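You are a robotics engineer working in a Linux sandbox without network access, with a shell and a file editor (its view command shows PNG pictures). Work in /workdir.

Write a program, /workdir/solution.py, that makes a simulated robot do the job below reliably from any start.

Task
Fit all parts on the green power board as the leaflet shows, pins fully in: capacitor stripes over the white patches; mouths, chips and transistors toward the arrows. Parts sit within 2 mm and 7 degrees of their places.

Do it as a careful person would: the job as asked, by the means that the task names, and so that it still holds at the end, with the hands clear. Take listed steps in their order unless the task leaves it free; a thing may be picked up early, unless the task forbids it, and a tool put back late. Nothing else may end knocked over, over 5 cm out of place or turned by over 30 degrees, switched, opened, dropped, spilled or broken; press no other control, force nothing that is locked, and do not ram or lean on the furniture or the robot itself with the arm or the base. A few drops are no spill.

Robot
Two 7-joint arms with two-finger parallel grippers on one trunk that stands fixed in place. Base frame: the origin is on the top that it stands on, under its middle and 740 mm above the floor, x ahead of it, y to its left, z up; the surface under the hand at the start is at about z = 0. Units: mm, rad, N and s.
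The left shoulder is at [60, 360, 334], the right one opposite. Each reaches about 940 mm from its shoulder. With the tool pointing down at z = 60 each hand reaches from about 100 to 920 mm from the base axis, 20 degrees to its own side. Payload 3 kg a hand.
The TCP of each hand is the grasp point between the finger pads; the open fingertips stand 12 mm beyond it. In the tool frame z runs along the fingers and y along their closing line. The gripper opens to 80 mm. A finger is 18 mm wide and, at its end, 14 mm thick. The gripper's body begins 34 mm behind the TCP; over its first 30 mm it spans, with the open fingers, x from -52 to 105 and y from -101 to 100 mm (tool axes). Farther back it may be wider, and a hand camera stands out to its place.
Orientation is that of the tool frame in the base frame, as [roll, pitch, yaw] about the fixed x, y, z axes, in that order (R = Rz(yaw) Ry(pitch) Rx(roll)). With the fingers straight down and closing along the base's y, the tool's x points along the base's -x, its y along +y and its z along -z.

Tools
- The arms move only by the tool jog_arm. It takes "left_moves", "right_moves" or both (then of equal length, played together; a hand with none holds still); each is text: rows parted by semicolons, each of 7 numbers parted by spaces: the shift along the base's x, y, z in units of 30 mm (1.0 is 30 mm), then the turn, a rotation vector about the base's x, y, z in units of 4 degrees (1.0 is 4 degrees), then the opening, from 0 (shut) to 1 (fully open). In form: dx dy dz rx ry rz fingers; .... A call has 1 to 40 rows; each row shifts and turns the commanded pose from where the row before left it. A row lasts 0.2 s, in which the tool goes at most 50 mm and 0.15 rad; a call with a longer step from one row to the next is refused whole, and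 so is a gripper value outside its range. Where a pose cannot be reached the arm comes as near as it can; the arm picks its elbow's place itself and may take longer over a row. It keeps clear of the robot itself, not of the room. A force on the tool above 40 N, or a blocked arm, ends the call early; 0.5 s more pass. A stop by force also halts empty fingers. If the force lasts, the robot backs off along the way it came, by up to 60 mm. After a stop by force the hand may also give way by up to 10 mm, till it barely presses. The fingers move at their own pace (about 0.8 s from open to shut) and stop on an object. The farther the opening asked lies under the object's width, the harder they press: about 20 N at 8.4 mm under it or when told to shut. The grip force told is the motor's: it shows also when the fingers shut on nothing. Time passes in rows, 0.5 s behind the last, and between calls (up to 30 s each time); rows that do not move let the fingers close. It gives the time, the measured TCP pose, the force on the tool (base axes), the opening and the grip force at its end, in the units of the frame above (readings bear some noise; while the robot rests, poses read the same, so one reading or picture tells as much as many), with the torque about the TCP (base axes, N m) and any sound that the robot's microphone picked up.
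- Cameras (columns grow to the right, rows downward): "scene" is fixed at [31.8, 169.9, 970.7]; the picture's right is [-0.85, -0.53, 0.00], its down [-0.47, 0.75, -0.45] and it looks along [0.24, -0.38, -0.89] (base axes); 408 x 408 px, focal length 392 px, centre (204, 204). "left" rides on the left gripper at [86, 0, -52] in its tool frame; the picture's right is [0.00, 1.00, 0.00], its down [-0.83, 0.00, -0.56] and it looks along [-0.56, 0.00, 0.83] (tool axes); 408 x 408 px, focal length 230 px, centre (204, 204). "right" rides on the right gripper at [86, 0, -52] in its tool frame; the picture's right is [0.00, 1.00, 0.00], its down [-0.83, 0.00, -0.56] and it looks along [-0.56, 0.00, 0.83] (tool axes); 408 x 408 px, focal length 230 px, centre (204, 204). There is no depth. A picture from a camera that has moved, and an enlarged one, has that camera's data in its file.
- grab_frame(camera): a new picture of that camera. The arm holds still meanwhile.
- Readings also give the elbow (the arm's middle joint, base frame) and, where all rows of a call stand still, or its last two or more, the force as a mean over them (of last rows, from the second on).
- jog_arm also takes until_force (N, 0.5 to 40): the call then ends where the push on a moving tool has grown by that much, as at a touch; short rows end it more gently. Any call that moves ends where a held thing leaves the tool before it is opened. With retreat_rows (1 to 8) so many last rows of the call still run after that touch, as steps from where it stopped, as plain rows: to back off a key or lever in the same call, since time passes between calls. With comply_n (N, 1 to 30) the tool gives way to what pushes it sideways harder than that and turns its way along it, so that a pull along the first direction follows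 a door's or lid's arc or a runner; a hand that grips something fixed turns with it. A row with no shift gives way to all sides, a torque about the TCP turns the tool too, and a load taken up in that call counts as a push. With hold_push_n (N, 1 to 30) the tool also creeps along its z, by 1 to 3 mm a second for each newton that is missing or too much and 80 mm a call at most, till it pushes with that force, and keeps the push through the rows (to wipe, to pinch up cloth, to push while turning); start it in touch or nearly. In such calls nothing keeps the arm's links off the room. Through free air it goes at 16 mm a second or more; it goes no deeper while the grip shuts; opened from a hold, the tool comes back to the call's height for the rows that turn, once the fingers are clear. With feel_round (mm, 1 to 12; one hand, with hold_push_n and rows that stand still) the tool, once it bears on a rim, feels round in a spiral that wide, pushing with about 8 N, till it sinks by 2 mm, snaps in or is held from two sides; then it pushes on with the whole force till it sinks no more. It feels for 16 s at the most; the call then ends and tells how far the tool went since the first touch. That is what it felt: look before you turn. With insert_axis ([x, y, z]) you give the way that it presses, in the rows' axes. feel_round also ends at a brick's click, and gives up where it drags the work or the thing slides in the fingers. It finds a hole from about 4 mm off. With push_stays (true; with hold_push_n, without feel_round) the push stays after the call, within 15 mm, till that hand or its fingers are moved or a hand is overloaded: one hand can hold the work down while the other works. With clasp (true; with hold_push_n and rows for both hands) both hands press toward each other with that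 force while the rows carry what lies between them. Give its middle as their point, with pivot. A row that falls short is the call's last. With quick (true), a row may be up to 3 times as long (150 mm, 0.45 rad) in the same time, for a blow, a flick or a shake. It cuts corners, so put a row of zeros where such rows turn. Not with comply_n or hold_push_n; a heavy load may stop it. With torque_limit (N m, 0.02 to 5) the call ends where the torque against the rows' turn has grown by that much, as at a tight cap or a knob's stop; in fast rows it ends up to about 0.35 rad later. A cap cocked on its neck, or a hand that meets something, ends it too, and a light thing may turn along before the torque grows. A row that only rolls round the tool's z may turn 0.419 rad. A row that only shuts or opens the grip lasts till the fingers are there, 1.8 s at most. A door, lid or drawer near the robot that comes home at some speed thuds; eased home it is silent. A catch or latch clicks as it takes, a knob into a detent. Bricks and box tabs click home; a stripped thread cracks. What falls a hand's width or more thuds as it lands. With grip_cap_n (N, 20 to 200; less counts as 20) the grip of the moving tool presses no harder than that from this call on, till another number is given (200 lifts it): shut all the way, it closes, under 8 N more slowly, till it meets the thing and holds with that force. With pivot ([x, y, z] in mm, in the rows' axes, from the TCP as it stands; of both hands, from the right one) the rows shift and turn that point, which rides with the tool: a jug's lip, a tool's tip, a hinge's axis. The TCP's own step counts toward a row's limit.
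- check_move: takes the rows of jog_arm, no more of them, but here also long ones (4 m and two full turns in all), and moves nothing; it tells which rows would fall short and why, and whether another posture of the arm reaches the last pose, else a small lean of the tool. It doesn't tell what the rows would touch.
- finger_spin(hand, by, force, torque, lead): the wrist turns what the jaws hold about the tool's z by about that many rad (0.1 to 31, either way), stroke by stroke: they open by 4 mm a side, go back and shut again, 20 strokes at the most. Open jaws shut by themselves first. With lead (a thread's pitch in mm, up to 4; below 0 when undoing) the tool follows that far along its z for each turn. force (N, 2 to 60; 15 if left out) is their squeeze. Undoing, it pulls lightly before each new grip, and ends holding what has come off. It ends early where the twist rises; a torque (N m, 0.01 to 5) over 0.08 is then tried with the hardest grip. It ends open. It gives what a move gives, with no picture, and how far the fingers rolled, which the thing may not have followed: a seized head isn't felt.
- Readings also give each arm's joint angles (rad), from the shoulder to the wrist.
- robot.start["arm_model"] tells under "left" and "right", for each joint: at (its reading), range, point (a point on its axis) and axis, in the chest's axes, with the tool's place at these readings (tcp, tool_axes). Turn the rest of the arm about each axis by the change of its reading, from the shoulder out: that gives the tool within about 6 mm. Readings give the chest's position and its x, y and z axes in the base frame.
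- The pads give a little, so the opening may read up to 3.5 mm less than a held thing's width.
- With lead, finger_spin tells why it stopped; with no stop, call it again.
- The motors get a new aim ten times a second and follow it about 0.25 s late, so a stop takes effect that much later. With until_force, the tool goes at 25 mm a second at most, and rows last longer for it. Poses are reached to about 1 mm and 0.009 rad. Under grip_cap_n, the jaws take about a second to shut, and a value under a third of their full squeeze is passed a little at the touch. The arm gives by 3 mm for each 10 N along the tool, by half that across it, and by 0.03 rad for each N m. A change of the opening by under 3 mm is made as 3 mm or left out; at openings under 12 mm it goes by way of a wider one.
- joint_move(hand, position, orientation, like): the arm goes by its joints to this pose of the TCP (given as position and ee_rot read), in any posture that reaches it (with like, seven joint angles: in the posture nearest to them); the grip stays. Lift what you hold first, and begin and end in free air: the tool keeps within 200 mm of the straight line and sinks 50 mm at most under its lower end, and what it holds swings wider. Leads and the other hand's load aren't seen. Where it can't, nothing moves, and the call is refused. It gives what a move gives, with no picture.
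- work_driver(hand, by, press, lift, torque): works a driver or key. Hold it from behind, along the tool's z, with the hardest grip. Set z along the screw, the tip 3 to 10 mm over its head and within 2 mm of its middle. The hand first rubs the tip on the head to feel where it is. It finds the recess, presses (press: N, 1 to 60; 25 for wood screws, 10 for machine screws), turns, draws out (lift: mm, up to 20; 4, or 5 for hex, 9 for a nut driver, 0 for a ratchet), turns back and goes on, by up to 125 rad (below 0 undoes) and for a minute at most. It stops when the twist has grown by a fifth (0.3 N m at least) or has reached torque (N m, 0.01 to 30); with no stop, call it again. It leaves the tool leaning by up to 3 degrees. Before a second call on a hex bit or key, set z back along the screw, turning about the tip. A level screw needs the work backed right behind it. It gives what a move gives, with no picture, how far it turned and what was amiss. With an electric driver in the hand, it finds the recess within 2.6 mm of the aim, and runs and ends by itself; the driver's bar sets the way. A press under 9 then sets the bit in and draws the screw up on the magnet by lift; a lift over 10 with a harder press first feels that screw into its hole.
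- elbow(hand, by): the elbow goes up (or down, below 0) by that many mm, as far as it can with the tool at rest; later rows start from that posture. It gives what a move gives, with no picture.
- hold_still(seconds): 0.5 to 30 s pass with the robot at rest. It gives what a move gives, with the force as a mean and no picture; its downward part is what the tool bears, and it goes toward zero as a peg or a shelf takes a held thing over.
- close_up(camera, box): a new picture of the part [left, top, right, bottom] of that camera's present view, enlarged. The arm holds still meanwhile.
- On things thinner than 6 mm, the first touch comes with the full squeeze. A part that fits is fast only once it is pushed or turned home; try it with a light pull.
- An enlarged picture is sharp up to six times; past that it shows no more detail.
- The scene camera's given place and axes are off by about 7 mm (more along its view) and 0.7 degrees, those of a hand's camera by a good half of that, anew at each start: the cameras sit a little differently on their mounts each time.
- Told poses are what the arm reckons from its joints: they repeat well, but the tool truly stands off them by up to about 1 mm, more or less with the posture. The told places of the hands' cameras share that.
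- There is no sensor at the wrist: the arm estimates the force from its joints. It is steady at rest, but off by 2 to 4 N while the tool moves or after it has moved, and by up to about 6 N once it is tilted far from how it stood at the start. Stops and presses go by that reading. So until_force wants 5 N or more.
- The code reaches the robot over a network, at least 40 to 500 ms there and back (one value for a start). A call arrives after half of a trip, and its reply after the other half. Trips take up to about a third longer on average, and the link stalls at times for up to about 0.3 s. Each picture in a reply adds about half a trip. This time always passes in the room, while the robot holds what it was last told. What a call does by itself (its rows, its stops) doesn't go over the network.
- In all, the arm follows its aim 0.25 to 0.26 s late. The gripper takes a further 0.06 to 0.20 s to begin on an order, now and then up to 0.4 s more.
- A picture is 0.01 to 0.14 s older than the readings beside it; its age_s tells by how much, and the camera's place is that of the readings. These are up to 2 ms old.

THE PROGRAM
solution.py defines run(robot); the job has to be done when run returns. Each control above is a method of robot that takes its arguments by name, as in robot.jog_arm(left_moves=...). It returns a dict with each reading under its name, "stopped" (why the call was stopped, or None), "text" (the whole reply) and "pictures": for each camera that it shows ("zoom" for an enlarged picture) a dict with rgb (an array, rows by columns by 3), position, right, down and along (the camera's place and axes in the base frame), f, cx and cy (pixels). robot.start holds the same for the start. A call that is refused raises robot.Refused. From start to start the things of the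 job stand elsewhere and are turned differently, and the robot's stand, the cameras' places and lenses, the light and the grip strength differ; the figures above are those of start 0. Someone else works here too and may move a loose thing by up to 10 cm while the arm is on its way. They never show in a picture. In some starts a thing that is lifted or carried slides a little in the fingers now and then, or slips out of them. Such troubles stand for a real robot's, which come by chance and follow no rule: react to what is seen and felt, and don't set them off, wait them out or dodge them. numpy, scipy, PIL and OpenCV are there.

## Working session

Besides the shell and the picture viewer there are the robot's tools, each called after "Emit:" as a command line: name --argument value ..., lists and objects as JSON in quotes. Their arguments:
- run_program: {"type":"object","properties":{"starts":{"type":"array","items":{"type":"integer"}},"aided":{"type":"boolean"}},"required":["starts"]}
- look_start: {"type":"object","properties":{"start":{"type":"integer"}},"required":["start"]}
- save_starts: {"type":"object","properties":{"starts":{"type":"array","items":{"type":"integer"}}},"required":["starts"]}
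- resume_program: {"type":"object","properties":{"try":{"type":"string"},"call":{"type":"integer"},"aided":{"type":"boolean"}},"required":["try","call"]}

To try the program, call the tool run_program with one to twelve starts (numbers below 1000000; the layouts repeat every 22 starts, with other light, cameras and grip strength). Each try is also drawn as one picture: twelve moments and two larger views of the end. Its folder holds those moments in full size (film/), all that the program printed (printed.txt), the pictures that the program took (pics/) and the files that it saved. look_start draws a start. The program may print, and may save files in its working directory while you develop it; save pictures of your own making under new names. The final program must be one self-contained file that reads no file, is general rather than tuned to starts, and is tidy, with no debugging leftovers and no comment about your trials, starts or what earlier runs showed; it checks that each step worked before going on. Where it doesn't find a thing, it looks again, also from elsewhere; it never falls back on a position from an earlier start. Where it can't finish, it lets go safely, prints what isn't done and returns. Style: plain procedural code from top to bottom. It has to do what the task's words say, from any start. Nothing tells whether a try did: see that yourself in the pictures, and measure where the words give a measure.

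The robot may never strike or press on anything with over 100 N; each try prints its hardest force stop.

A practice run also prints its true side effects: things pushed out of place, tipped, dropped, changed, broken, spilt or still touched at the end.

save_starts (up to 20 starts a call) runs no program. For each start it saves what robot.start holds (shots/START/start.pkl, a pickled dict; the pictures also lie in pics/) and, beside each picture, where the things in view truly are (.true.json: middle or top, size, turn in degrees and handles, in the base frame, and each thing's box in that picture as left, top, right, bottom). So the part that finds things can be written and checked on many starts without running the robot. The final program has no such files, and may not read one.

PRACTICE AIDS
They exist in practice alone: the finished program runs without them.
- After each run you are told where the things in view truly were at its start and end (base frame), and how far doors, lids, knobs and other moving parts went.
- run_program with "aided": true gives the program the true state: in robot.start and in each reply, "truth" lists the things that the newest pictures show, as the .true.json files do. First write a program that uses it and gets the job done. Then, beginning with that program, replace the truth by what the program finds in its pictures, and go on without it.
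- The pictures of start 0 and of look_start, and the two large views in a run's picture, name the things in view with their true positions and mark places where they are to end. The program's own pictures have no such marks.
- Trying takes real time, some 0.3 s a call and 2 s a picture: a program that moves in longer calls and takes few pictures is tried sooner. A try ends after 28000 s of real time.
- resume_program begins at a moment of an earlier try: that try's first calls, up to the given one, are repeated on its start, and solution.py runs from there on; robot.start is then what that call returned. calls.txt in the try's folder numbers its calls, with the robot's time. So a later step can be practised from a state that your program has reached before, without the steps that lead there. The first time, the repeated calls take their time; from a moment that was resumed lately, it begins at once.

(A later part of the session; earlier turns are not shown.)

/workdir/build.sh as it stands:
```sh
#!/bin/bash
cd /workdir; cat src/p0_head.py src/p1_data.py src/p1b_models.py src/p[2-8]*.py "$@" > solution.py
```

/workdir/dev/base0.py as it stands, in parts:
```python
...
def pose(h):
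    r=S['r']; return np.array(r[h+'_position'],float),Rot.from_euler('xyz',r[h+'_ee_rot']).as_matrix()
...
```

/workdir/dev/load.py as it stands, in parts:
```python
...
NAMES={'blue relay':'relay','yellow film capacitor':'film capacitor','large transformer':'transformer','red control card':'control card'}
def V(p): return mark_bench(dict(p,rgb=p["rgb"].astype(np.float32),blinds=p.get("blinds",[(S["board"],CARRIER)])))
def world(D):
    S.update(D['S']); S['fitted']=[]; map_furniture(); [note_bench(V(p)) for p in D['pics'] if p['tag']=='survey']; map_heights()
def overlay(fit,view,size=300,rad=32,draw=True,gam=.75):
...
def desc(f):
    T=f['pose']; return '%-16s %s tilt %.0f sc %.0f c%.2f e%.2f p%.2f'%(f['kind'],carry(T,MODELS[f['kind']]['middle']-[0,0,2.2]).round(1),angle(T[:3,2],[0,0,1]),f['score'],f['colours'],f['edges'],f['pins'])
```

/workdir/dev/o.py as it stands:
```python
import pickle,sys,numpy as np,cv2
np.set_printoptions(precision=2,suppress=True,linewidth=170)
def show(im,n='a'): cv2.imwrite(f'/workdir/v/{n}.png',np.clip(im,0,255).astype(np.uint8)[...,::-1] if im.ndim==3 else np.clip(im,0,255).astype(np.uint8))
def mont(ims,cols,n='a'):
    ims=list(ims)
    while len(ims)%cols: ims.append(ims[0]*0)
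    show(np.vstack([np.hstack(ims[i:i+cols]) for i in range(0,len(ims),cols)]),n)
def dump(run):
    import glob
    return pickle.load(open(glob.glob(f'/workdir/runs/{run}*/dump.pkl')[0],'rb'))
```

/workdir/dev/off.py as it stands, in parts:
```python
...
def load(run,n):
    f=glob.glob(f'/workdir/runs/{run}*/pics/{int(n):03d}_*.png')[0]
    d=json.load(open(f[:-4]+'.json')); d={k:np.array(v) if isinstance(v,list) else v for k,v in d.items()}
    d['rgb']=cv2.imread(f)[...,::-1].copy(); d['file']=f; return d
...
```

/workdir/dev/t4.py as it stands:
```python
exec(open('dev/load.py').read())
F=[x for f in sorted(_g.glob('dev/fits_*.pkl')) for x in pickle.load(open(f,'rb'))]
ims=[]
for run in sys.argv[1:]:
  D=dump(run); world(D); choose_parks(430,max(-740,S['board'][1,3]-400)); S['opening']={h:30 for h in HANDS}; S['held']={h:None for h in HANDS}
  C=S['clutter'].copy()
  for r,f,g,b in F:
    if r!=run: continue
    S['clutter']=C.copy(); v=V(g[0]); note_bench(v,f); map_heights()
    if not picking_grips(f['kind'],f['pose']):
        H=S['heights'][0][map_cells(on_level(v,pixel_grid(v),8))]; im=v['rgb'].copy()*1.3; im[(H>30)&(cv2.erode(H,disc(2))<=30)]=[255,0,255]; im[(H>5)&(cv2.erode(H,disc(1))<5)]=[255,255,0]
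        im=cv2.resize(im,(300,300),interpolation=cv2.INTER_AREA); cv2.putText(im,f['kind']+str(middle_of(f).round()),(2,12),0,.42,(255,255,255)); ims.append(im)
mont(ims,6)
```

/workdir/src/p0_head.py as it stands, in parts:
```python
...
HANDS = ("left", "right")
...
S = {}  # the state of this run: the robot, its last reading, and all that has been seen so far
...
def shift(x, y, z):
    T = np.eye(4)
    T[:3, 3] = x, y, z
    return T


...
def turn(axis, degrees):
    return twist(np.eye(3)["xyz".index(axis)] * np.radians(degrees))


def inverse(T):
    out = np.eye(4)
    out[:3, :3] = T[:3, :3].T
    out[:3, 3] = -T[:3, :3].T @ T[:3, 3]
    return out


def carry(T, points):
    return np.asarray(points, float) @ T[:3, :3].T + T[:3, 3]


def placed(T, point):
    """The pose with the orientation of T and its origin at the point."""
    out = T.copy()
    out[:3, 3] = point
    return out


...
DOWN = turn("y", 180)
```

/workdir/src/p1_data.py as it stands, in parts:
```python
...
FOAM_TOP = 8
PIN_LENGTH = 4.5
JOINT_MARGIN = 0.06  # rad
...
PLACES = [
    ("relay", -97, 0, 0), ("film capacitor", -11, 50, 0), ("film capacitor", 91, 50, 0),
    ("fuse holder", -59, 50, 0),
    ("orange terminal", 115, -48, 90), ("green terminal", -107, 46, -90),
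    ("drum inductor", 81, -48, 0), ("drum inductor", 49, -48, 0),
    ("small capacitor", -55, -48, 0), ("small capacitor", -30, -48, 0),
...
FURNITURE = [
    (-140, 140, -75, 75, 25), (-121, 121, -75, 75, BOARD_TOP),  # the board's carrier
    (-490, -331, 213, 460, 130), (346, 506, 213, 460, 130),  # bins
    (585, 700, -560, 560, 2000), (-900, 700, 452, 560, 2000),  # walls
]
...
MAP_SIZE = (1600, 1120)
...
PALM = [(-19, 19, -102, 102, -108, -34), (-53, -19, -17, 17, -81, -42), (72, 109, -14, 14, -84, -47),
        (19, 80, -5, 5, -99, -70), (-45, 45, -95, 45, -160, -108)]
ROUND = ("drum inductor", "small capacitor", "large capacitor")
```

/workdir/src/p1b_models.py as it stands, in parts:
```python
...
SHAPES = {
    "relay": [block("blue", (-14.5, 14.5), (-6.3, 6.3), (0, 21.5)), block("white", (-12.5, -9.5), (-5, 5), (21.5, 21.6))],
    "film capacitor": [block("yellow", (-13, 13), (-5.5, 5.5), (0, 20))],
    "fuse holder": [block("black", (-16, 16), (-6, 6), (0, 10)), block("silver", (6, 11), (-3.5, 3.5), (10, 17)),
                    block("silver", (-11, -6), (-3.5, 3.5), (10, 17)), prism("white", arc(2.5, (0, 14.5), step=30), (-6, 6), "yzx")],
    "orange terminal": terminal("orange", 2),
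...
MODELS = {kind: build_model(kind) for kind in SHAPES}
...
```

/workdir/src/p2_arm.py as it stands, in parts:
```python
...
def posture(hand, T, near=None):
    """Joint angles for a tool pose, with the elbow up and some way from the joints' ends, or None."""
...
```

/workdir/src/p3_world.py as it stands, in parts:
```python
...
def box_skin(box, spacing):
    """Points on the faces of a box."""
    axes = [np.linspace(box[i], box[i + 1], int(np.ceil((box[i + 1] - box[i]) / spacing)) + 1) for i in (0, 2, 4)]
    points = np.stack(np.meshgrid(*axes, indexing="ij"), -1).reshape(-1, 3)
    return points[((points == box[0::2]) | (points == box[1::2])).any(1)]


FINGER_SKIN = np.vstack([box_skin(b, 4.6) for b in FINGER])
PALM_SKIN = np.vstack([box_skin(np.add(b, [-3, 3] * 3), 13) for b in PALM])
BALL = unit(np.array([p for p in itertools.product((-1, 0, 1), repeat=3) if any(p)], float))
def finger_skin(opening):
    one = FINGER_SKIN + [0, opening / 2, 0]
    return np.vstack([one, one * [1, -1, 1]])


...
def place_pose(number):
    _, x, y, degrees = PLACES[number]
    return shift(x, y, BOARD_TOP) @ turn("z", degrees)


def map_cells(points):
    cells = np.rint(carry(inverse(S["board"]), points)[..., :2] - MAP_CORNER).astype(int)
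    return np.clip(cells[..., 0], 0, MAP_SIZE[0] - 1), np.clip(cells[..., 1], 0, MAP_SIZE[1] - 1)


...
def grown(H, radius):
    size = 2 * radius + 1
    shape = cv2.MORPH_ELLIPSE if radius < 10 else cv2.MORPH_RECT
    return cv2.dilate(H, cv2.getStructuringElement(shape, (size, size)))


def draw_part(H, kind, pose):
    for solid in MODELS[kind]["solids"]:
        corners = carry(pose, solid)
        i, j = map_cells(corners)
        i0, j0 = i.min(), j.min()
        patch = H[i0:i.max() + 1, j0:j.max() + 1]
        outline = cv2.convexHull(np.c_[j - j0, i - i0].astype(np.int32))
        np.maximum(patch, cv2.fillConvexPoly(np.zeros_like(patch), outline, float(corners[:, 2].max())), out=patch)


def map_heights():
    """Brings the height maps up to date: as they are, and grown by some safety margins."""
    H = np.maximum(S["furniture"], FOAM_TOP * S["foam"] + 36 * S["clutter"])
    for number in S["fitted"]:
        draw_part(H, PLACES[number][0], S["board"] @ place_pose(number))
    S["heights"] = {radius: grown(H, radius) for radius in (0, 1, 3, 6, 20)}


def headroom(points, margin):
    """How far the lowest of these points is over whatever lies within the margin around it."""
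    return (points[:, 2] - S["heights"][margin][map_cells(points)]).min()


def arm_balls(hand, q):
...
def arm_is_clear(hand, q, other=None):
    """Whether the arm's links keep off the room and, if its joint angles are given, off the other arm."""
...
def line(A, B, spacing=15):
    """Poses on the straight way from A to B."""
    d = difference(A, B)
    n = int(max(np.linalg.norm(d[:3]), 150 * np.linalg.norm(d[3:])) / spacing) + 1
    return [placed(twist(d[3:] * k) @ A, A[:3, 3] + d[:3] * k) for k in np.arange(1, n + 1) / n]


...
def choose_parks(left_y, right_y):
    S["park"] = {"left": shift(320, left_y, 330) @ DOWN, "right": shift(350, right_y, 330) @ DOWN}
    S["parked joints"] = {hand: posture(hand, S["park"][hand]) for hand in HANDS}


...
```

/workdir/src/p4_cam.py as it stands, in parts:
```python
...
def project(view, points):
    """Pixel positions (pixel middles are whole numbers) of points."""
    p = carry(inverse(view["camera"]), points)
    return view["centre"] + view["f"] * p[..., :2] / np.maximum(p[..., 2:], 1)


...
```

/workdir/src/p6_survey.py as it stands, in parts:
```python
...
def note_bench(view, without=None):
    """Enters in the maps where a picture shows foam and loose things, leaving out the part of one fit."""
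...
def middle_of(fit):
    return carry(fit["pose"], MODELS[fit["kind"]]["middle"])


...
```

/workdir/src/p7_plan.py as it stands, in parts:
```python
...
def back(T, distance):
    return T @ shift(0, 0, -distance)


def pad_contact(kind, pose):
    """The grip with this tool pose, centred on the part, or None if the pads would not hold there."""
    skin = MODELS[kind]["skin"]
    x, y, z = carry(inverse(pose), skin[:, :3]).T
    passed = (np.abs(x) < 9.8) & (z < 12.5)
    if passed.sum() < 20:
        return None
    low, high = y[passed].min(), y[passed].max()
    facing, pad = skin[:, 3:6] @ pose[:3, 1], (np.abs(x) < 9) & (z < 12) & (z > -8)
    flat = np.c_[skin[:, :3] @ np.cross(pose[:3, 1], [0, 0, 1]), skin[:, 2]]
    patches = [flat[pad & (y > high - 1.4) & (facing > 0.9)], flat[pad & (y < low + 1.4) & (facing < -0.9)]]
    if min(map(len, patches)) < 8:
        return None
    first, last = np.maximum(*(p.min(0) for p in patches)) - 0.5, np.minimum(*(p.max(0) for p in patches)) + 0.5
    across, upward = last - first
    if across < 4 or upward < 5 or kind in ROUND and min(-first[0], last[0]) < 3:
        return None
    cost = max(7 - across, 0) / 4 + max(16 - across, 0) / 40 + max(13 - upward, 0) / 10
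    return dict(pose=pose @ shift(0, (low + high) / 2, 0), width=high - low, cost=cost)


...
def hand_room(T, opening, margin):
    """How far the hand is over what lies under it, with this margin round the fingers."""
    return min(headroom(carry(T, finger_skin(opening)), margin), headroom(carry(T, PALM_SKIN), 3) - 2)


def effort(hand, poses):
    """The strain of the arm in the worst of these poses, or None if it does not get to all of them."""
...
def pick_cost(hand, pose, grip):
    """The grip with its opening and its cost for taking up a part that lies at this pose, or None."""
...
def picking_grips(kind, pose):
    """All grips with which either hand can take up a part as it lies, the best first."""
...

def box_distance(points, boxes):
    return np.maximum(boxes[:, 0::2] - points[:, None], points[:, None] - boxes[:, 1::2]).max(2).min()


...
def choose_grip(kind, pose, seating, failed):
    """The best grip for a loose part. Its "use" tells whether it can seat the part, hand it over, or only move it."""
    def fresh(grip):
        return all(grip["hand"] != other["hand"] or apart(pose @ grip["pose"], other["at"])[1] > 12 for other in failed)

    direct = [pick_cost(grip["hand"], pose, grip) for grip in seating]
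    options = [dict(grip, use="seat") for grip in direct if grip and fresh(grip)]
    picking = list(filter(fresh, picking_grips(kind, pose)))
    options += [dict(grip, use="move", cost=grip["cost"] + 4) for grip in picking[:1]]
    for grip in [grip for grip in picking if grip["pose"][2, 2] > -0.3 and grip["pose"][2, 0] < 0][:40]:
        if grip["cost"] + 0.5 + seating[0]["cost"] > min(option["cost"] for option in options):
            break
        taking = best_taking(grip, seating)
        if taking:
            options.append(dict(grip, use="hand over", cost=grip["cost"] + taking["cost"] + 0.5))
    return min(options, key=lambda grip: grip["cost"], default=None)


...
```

View /workdir/v/a.png

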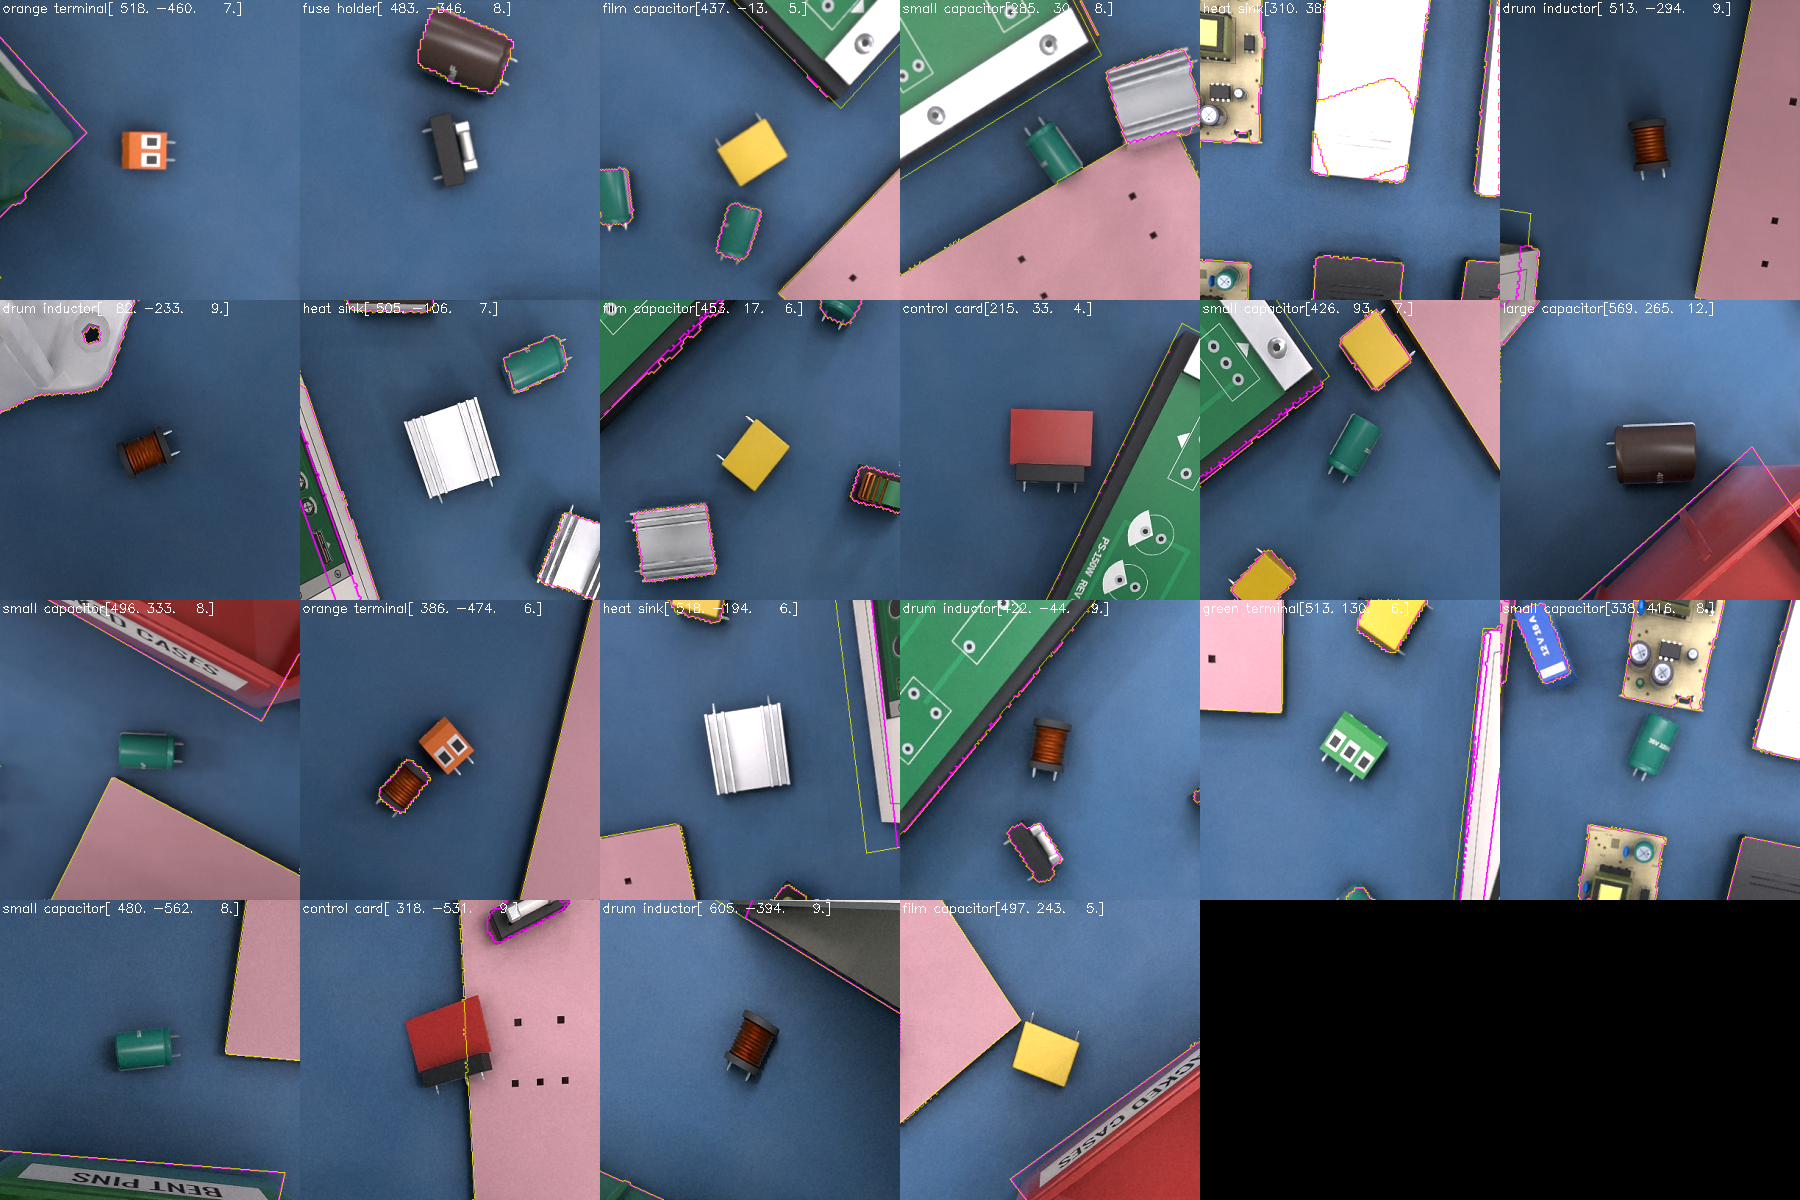

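```bash
cd /workdir && python - <<'E'
s=open('src/p3_world.py').read()
s=s.replace("PALM_SKIN = np.vstack([box_skin(np.add(b, [-3, 3] * 3), 13) for b in PALM])","PALM_SKIN = np.vstack([box_skin(np.add(b, [-2, 2, -2, 2, -1, 1]), 12) for b in PALM])")
a=s.index('def draw_part'); b=s.index('def headroom')
s=s[:a]+'''def draw_part(H, kind, pose):
    for solid in MODELS[kind]["solids"]:
        corners = carry(pose, solid)
        i, j = map_cells(corners)
        i0, j0 = i.min(), j.min()
        patch = H[i0:i.max() + 1, j0:j.max() + 1]
        outline = cv2.convexHull(np.c_[j - j0, i - i0].astype(np.int32))
        np.maximum(patch, cv2.fillConvexPoly(np.zeros_like(patch), outline, float(corners[:, 2].max())), out=patch)


def map_heights():
    """Brings the height maps up to date: as they are, and grown by some safety margins."""
    known = np.zeros(MAP_SIZE, np.float32)
    for fit in S["seen"]:
        draw_part(known, fit["kind"], shift(0, 0, 4) @ fit["pose"])
    known, ground = grown(known, 10), FOAM_TOP * S["foam"]
    H = np.maximum(S["furniture"], np.where(S["clutter"], np.where(known > 0, known, ground + TALLEST), ground))
    for number in S["fitted"]:
        draw_part(H, PLACES[number][0], S["board"] @ place_pose(number))
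    S["heights"] = {radius: grown(H, radius) for radius in (0, 1, 3, 6, 20)}


'''+s[b:]
open('src/p3_world.py','w').write(s)
s=open('src/p1_data.py').read()
s=s.replace('PIN_LENGTH = 4.5','TALLEST = 36\nPIN_LENGTH = 4.5')
open('src/p1_data.py','w').write(s)
s=open('src/p7_plan.py').read()
s=s.replace("headroom(carry(T, PALM_SKIN), 3) - 2)","headroom(carry(T, PALM_SKIN), 3))")
s=s.replace('''def box_distance(''','''def rough_grips(kind, pose):
    """Grips from any side, which hold a part just well enough to move it out of a tight spot."""
    model, found = MODELS[kind], []
    points = carry(pose, np.vstack([model["skin"][:, :3], model["pins"], model["tips"]]))
    middle = carry(pose, model["middle"])
    for heading, lean, aside in itertools.product(range(0, 360, 10), (0, -15, 15, 30), (0, -6, 6)):
        T = placed(turn("z", heading) @ turn("y", lean) @ DOWN, middle) @ shift(aside, 0, -7)
        along = np.abs(T[:3, 1] @ pose[:3, :3])
        askew = np.degrees(np.arccos(min(1, max(along[2], np.hypot(*along[:2]) if kind in ROUND else along[:2].max()))))
        x, y, z = carry(inverse(T), points).T
        passed = (np.abs(x) < 10) & (z < 13)
        if askew > 33 or passed.sum() < 20:
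            continue
        low, high = y[passed].min(), y[passed].max()
        T = T @ shift(0, (low + high) / 2, 0)
        short = max(0, 1.2 - min(headroom(carry(T, finger_skin(high - low + spare)), 1) for spare in (0, 6))) / -T[2, 2]
        pad = (np.abs(x) < 8) & (z + short < 10.5)
        if short < 9 and (pad & (y < low + 1)).any() and (pad & (y > high - 1)).any():
            cost = 2 + askew / 20 + short / 4 + abs(aside) / 10 + 1.5 * (along[2] > 0.7)
            grip = dict(pose=inverse(pose) @ back(T, short), width=high - low, cost=cost, rough=True)
            found += filter(None, [pick_cost(hand, pose, grip) for hand in HANDS])
    return sorted(found, key=lambda grip: grip["cost"])


def box_distance(''')
s=s.replace('''    return min(options, key=lambda grip: grip["cost"], default=None)''','''    options = options or [dict(grip, use="move") for grip in rough_grips(kind, pose) if fresh(grip)]
    return min(options, key=lambda grip: grip["cost"], default=None)''')
open('src/p7_plan.py','w').write(s)
s=open('dev/load.py').read()
s=s.replace("S['fitted']=[];","S['fitted']=[]; S['seen']=[];")
open('dev/load.py','w').write(s)
s=open('dev/t4.py').read()
s=s.replace("C=S['clutter'].copy()","C=S['clutter'].copy(); S['seen']=[x[1] for x in F if x[0]==run]").replace("if not picking_grips(f['kind'],f['pose']):","if not picking_grips(f['kind'],f['pose']):\n        g=rough_grips(f['kind'],f['pose']); print(f['kind'],len(g),g and '%.2f w%.0f'%(g[0]['cost'],g[0]['width']),end=' | ')\n        if g: continue")
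open('dev/t4.py','w').write(s)
E
python dev/t4.py 012_start7 012_start12 012_start15 011_start4
```

```text
orange terminal 0 [] | fuse holder 55 3.69 w18 | film capacitor 118 3.46 w32 | heat sink 0 [] | drum inductor 11 3.82 w27 | heat sink 94 3.62 w37 | control card 0 [] | small capacitor 36 4.66 w32 | large capacitor 0 [] | small capacitor 0 [] | orange terminal 70 4.18 w25 | heat sink 48 3.59 w37 | drum inductor 69 4.79 w27 | green terminal 134 3.36 w30 | small capacitor 12 4.23 w30 | control card 12 5.50 w41 | drum inductor 0 [] | film capacitor 0 [] | 
```

View /workdir/v/a.png

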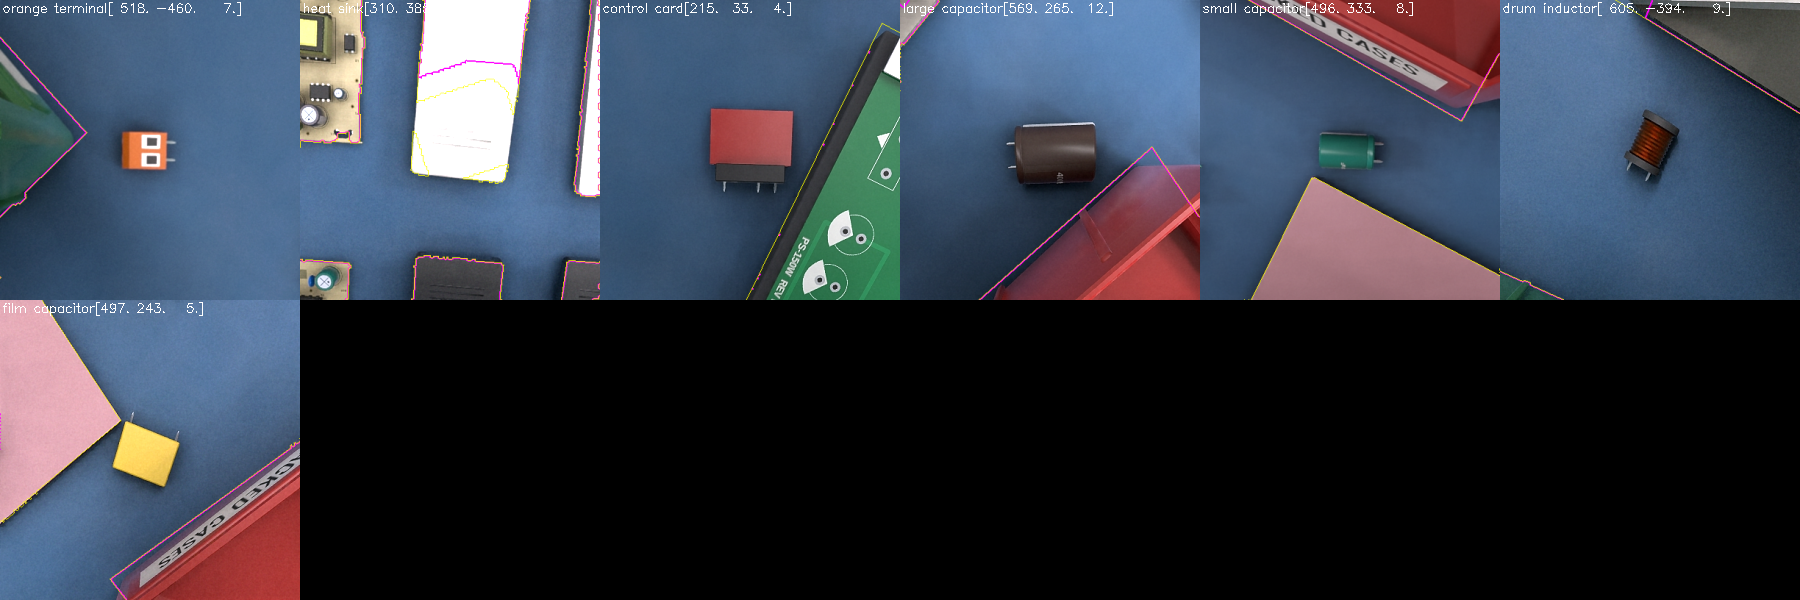

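```bash
cd /workdir && python - <<'E'
exec(open('dev/load.py').read())
seen={}
for run in ('012_start7','012_start12','012_start15','011_start4'):
    D=dump(run); B=D['S']['board']
    for p in D['pics']:
        for x in p['truth'] or []:
            if x['name'] not in NAMES and x['name'] not in SHAPES: seen[run[-2:],x['name'],tuple(carry(inverse(B),x['centre']).round().astype(int).tolist())]=(x['size'],x['yaw'])
for k,v in seen.items(): print(k,v)
D=dump('012_start12'); world(D); ims=[]
def wire(p,pts):
    im=cv2.resize(p['rgb'],(612,612),interpolation=cv2.INTER_CUBIC)
    for a,b in pts:
        q=project(p,carry(S['board'],[a,b]))*1.5; cv2.line(im,tuple(q[0].astype(int)),tuple(q[1].astype(int)),(255,255,0),1)
    return im
L=[]
for x0,x1,y0,y1,h in FURNITURE[2:4]:
    for z in (0,h): L+=[((x0,y0,z),(x1,y0,z)),((x0,y0,z),(x0,y1,z)),((x1,y0,z),(x1,y1,z))]
    L+=[((x0,y0,0),(x0,y0,h)),((x1,y0,0),(x1,y0,h))]
P=[p for p in D['pics'] if p['tag']=='survey']
d=pickle.load(open('shots/12/start.pkl','rb'))['pictures']
ex=[dict(rgb=d[c]['rgb'],f=d[c]['f'],centre=np.array([203.5,203.5]),camera=np.r_[np.c_[np.array([d[c]['right'],d[c]['down'],d[c]['along']]).T,d[c]['position']],[[0,0,0,1]]]) for c in ('left','scene')]
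mont([wire(p,L) for p in [P[1],P[6],*ex]],2)
E
```

```text
(no output)
```

View /workdir/v/a.png

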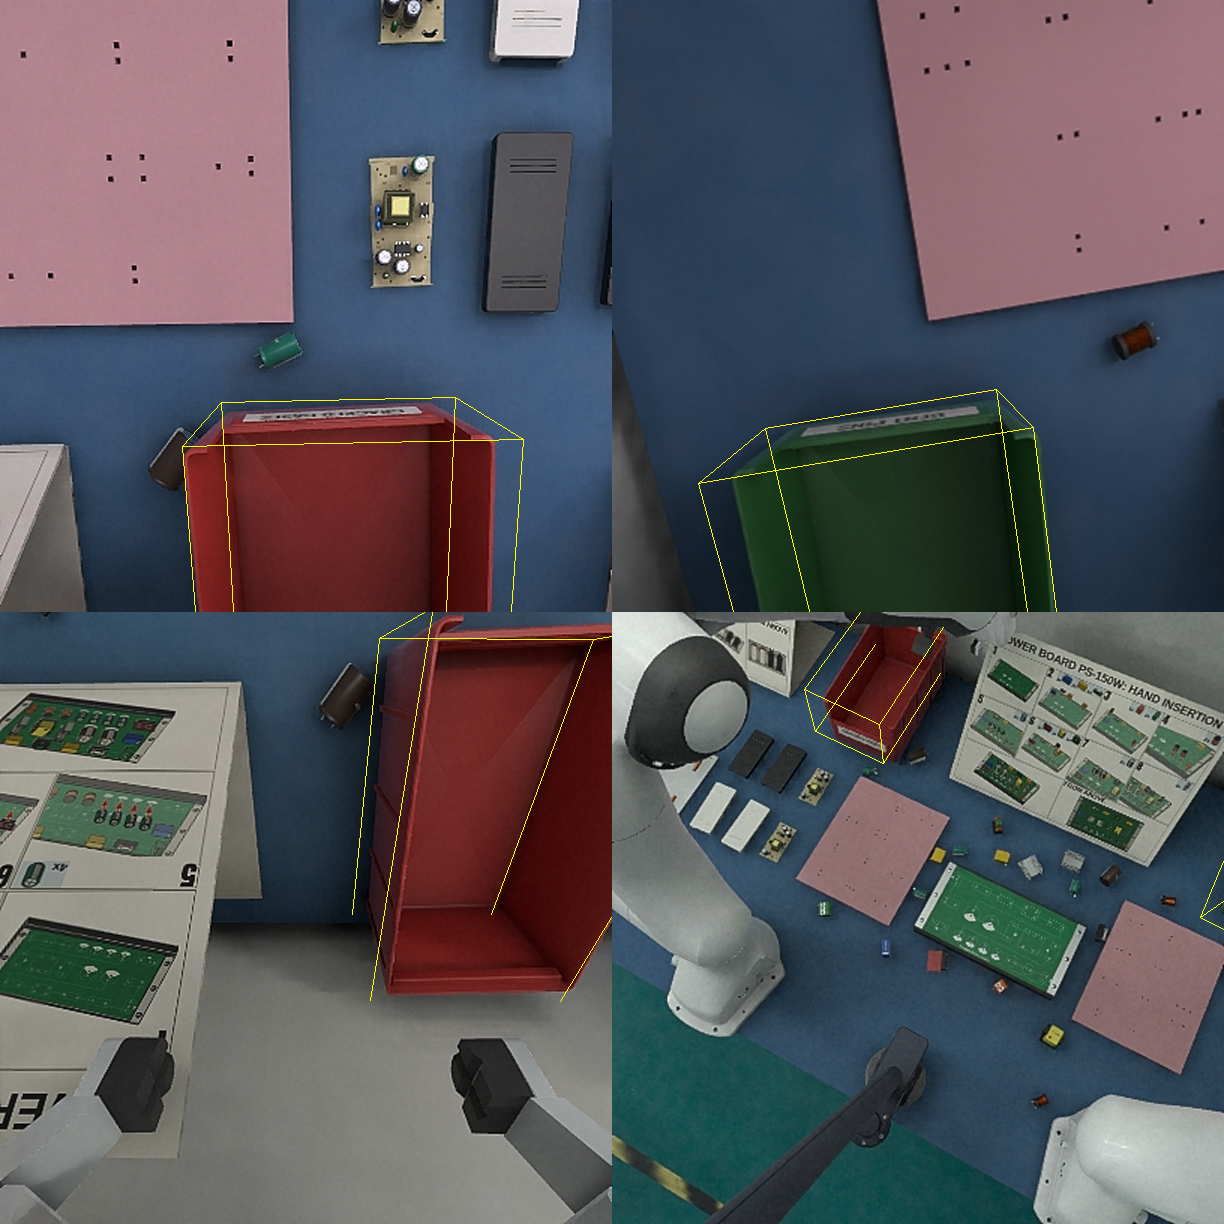

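```bash
cd /workdir && python - <<'E'
s=open('src/p7_plan.py').read()
s=s.replace("(0, -15, 15, 30), (0, -6, 6))","(0, -15, -25, 15, 30), (0, -7, 7))").replace("if askew > 33 or passed.sum() < 20:","if passed.sum() < 20:")
s=s.replace("pad = (np.abs(x) < 8) & (z + short < 10.5)","pad = (np.abs(x) < 9) & (z + short < 10.5)").replace("(pad & (y < low + 1)).any() and (pad & (y > high - 1)).any()","(pad & (y < low + 1.5)).any() and (pad & (y > high - 1.5)).any()")
s=s.replace("askew / 20","(askew / 22) ** 2")
open('src/p7_plan.py','w').write(s)
E
python dev/t4.py 012_start7 012_start12 012_start15 011_start4
```

```text
orange terminal 5 5.84 w17 | fuse holder 135 3.53 w18 | film capacitor 245 3.27 w30 | heat sink 0 [] | drum inductor 28 3.70 w27 | heat sink 127 3.51 w37 | control card 0 [] | small capacitor 104 4.56 w32 | large capacitor 0 [] | small capacitor 3 5.47 w32 | orange terminal 84 4.05 w25 | heat sink 82 3.51 w37 | drum inductor 153 4.51 w21 | green terminal 212 3.36 w29 | small capacitor 26 4.19 w30 | control card 18 5.18 w42 | drum inductor 0 [] | film capacitor 3 6.82 w25 | 
```

```bash
cd /workdir && cat > dev/t5.py <<'E'
exec(open('dev/load.py').read())
import collections
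F=[x for f in sorted(_g.glob('dev/fits_*.pkl')) for x in pickle.load(open(f,'rb'))]
for run,xy in (('012_start12',(215,33)),('012_start12',(569,265)),('011_start4',(605,-394))):
  D=dump(run); world(D); choose_parks(430,max(-740,S['board'][1,3]-400)); S['opening']={h:30 for h in HANDS}; S['held']={h:None for h in HANDS}
  r,f,g,b=min([x for x in F if x[0]==run],key=lambda x:np.hypot(*(middle_of(x[1])[:2]-xy))); note_bench(V(g[0]),f); map_heights()
  print(desc(f),carry(inverse(S['board']),middle_of(f)))
  C=collections.Counter(); pc=globals().get('pc',pick_cost)
  def pick_cost(hand,pose,grip):
      T=pose@grip['pose']; fr=min(headroom(carry(back(T,d),finger_skin(grip['width']+4)),1) for d in (0,12,25,45)); pr=min(headroom(carry(back(T,d),PALM_SKIN),3) for d in (0,12,25,45))
      q=posture(hand,T); C[hand,fr>.9,pr>.9,q is not None,q is not None and arm_is_clear(hand,q),effort(hand,[T,back(T,45),shift(0,0,45)@T]) is not None]+=1
      return pc(hand,pose,grip)
  rough_grips(f['kind'],f['pose'])
  for k,v in sorted(C.items()): print('  ',k[0],[int(x) for x in k[1:]],v,end=';')
  print()
E
python dev/t5.py
```

```text
control card     [215.7  30.9   4. ] tilt 98 sc 1071 c0.81 e0.56 p0.89 [ -70.2  -104.57    3.69]

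large capacitor  [571.  263.4  12.2] tilt 90 sc 99 c0.16 e0.56 p0.96 [-302.97  249.35   12.17]
   left [0, 0, 1, 1, 1] 8;   left [1, 0, 0, 0, 0] 34;   left [1, 0, 1, 0, 0] 7;   left [1, 0, 1, 1, 1] 61;   right [0, 0, 0, 0, 0] 8;   right [1, 0, 0, 0, 0] 51;   right [1, 0, 1, 0, 0] 8;   right [1, 0, 1, 1, 0] 1;   right [1, 0, 1, 1, 1] 42;
drum inductor    [ 604.5 -395.9    8.8] tilt 90 sc 144 c0.79 e0.60 p0.93 [256.29 284.83   8.81]
   left [0, 0, 0, 0, 0] 37;   left [1, 0, 0, 0, 0] 272;   right [0, 0, 0, 0, 0] 12;   right [0, 0, 1, 0, 0] 9;   right [0, 0, 1, 1, 1] 16;   right [1, 0, 0, 0, 0] 24;   right [1, 0, 1, 0, 0] 50;   right [1, 0, 1, 1, 0] 7;   right [1, 0, 1, 1, 1] 191;
```

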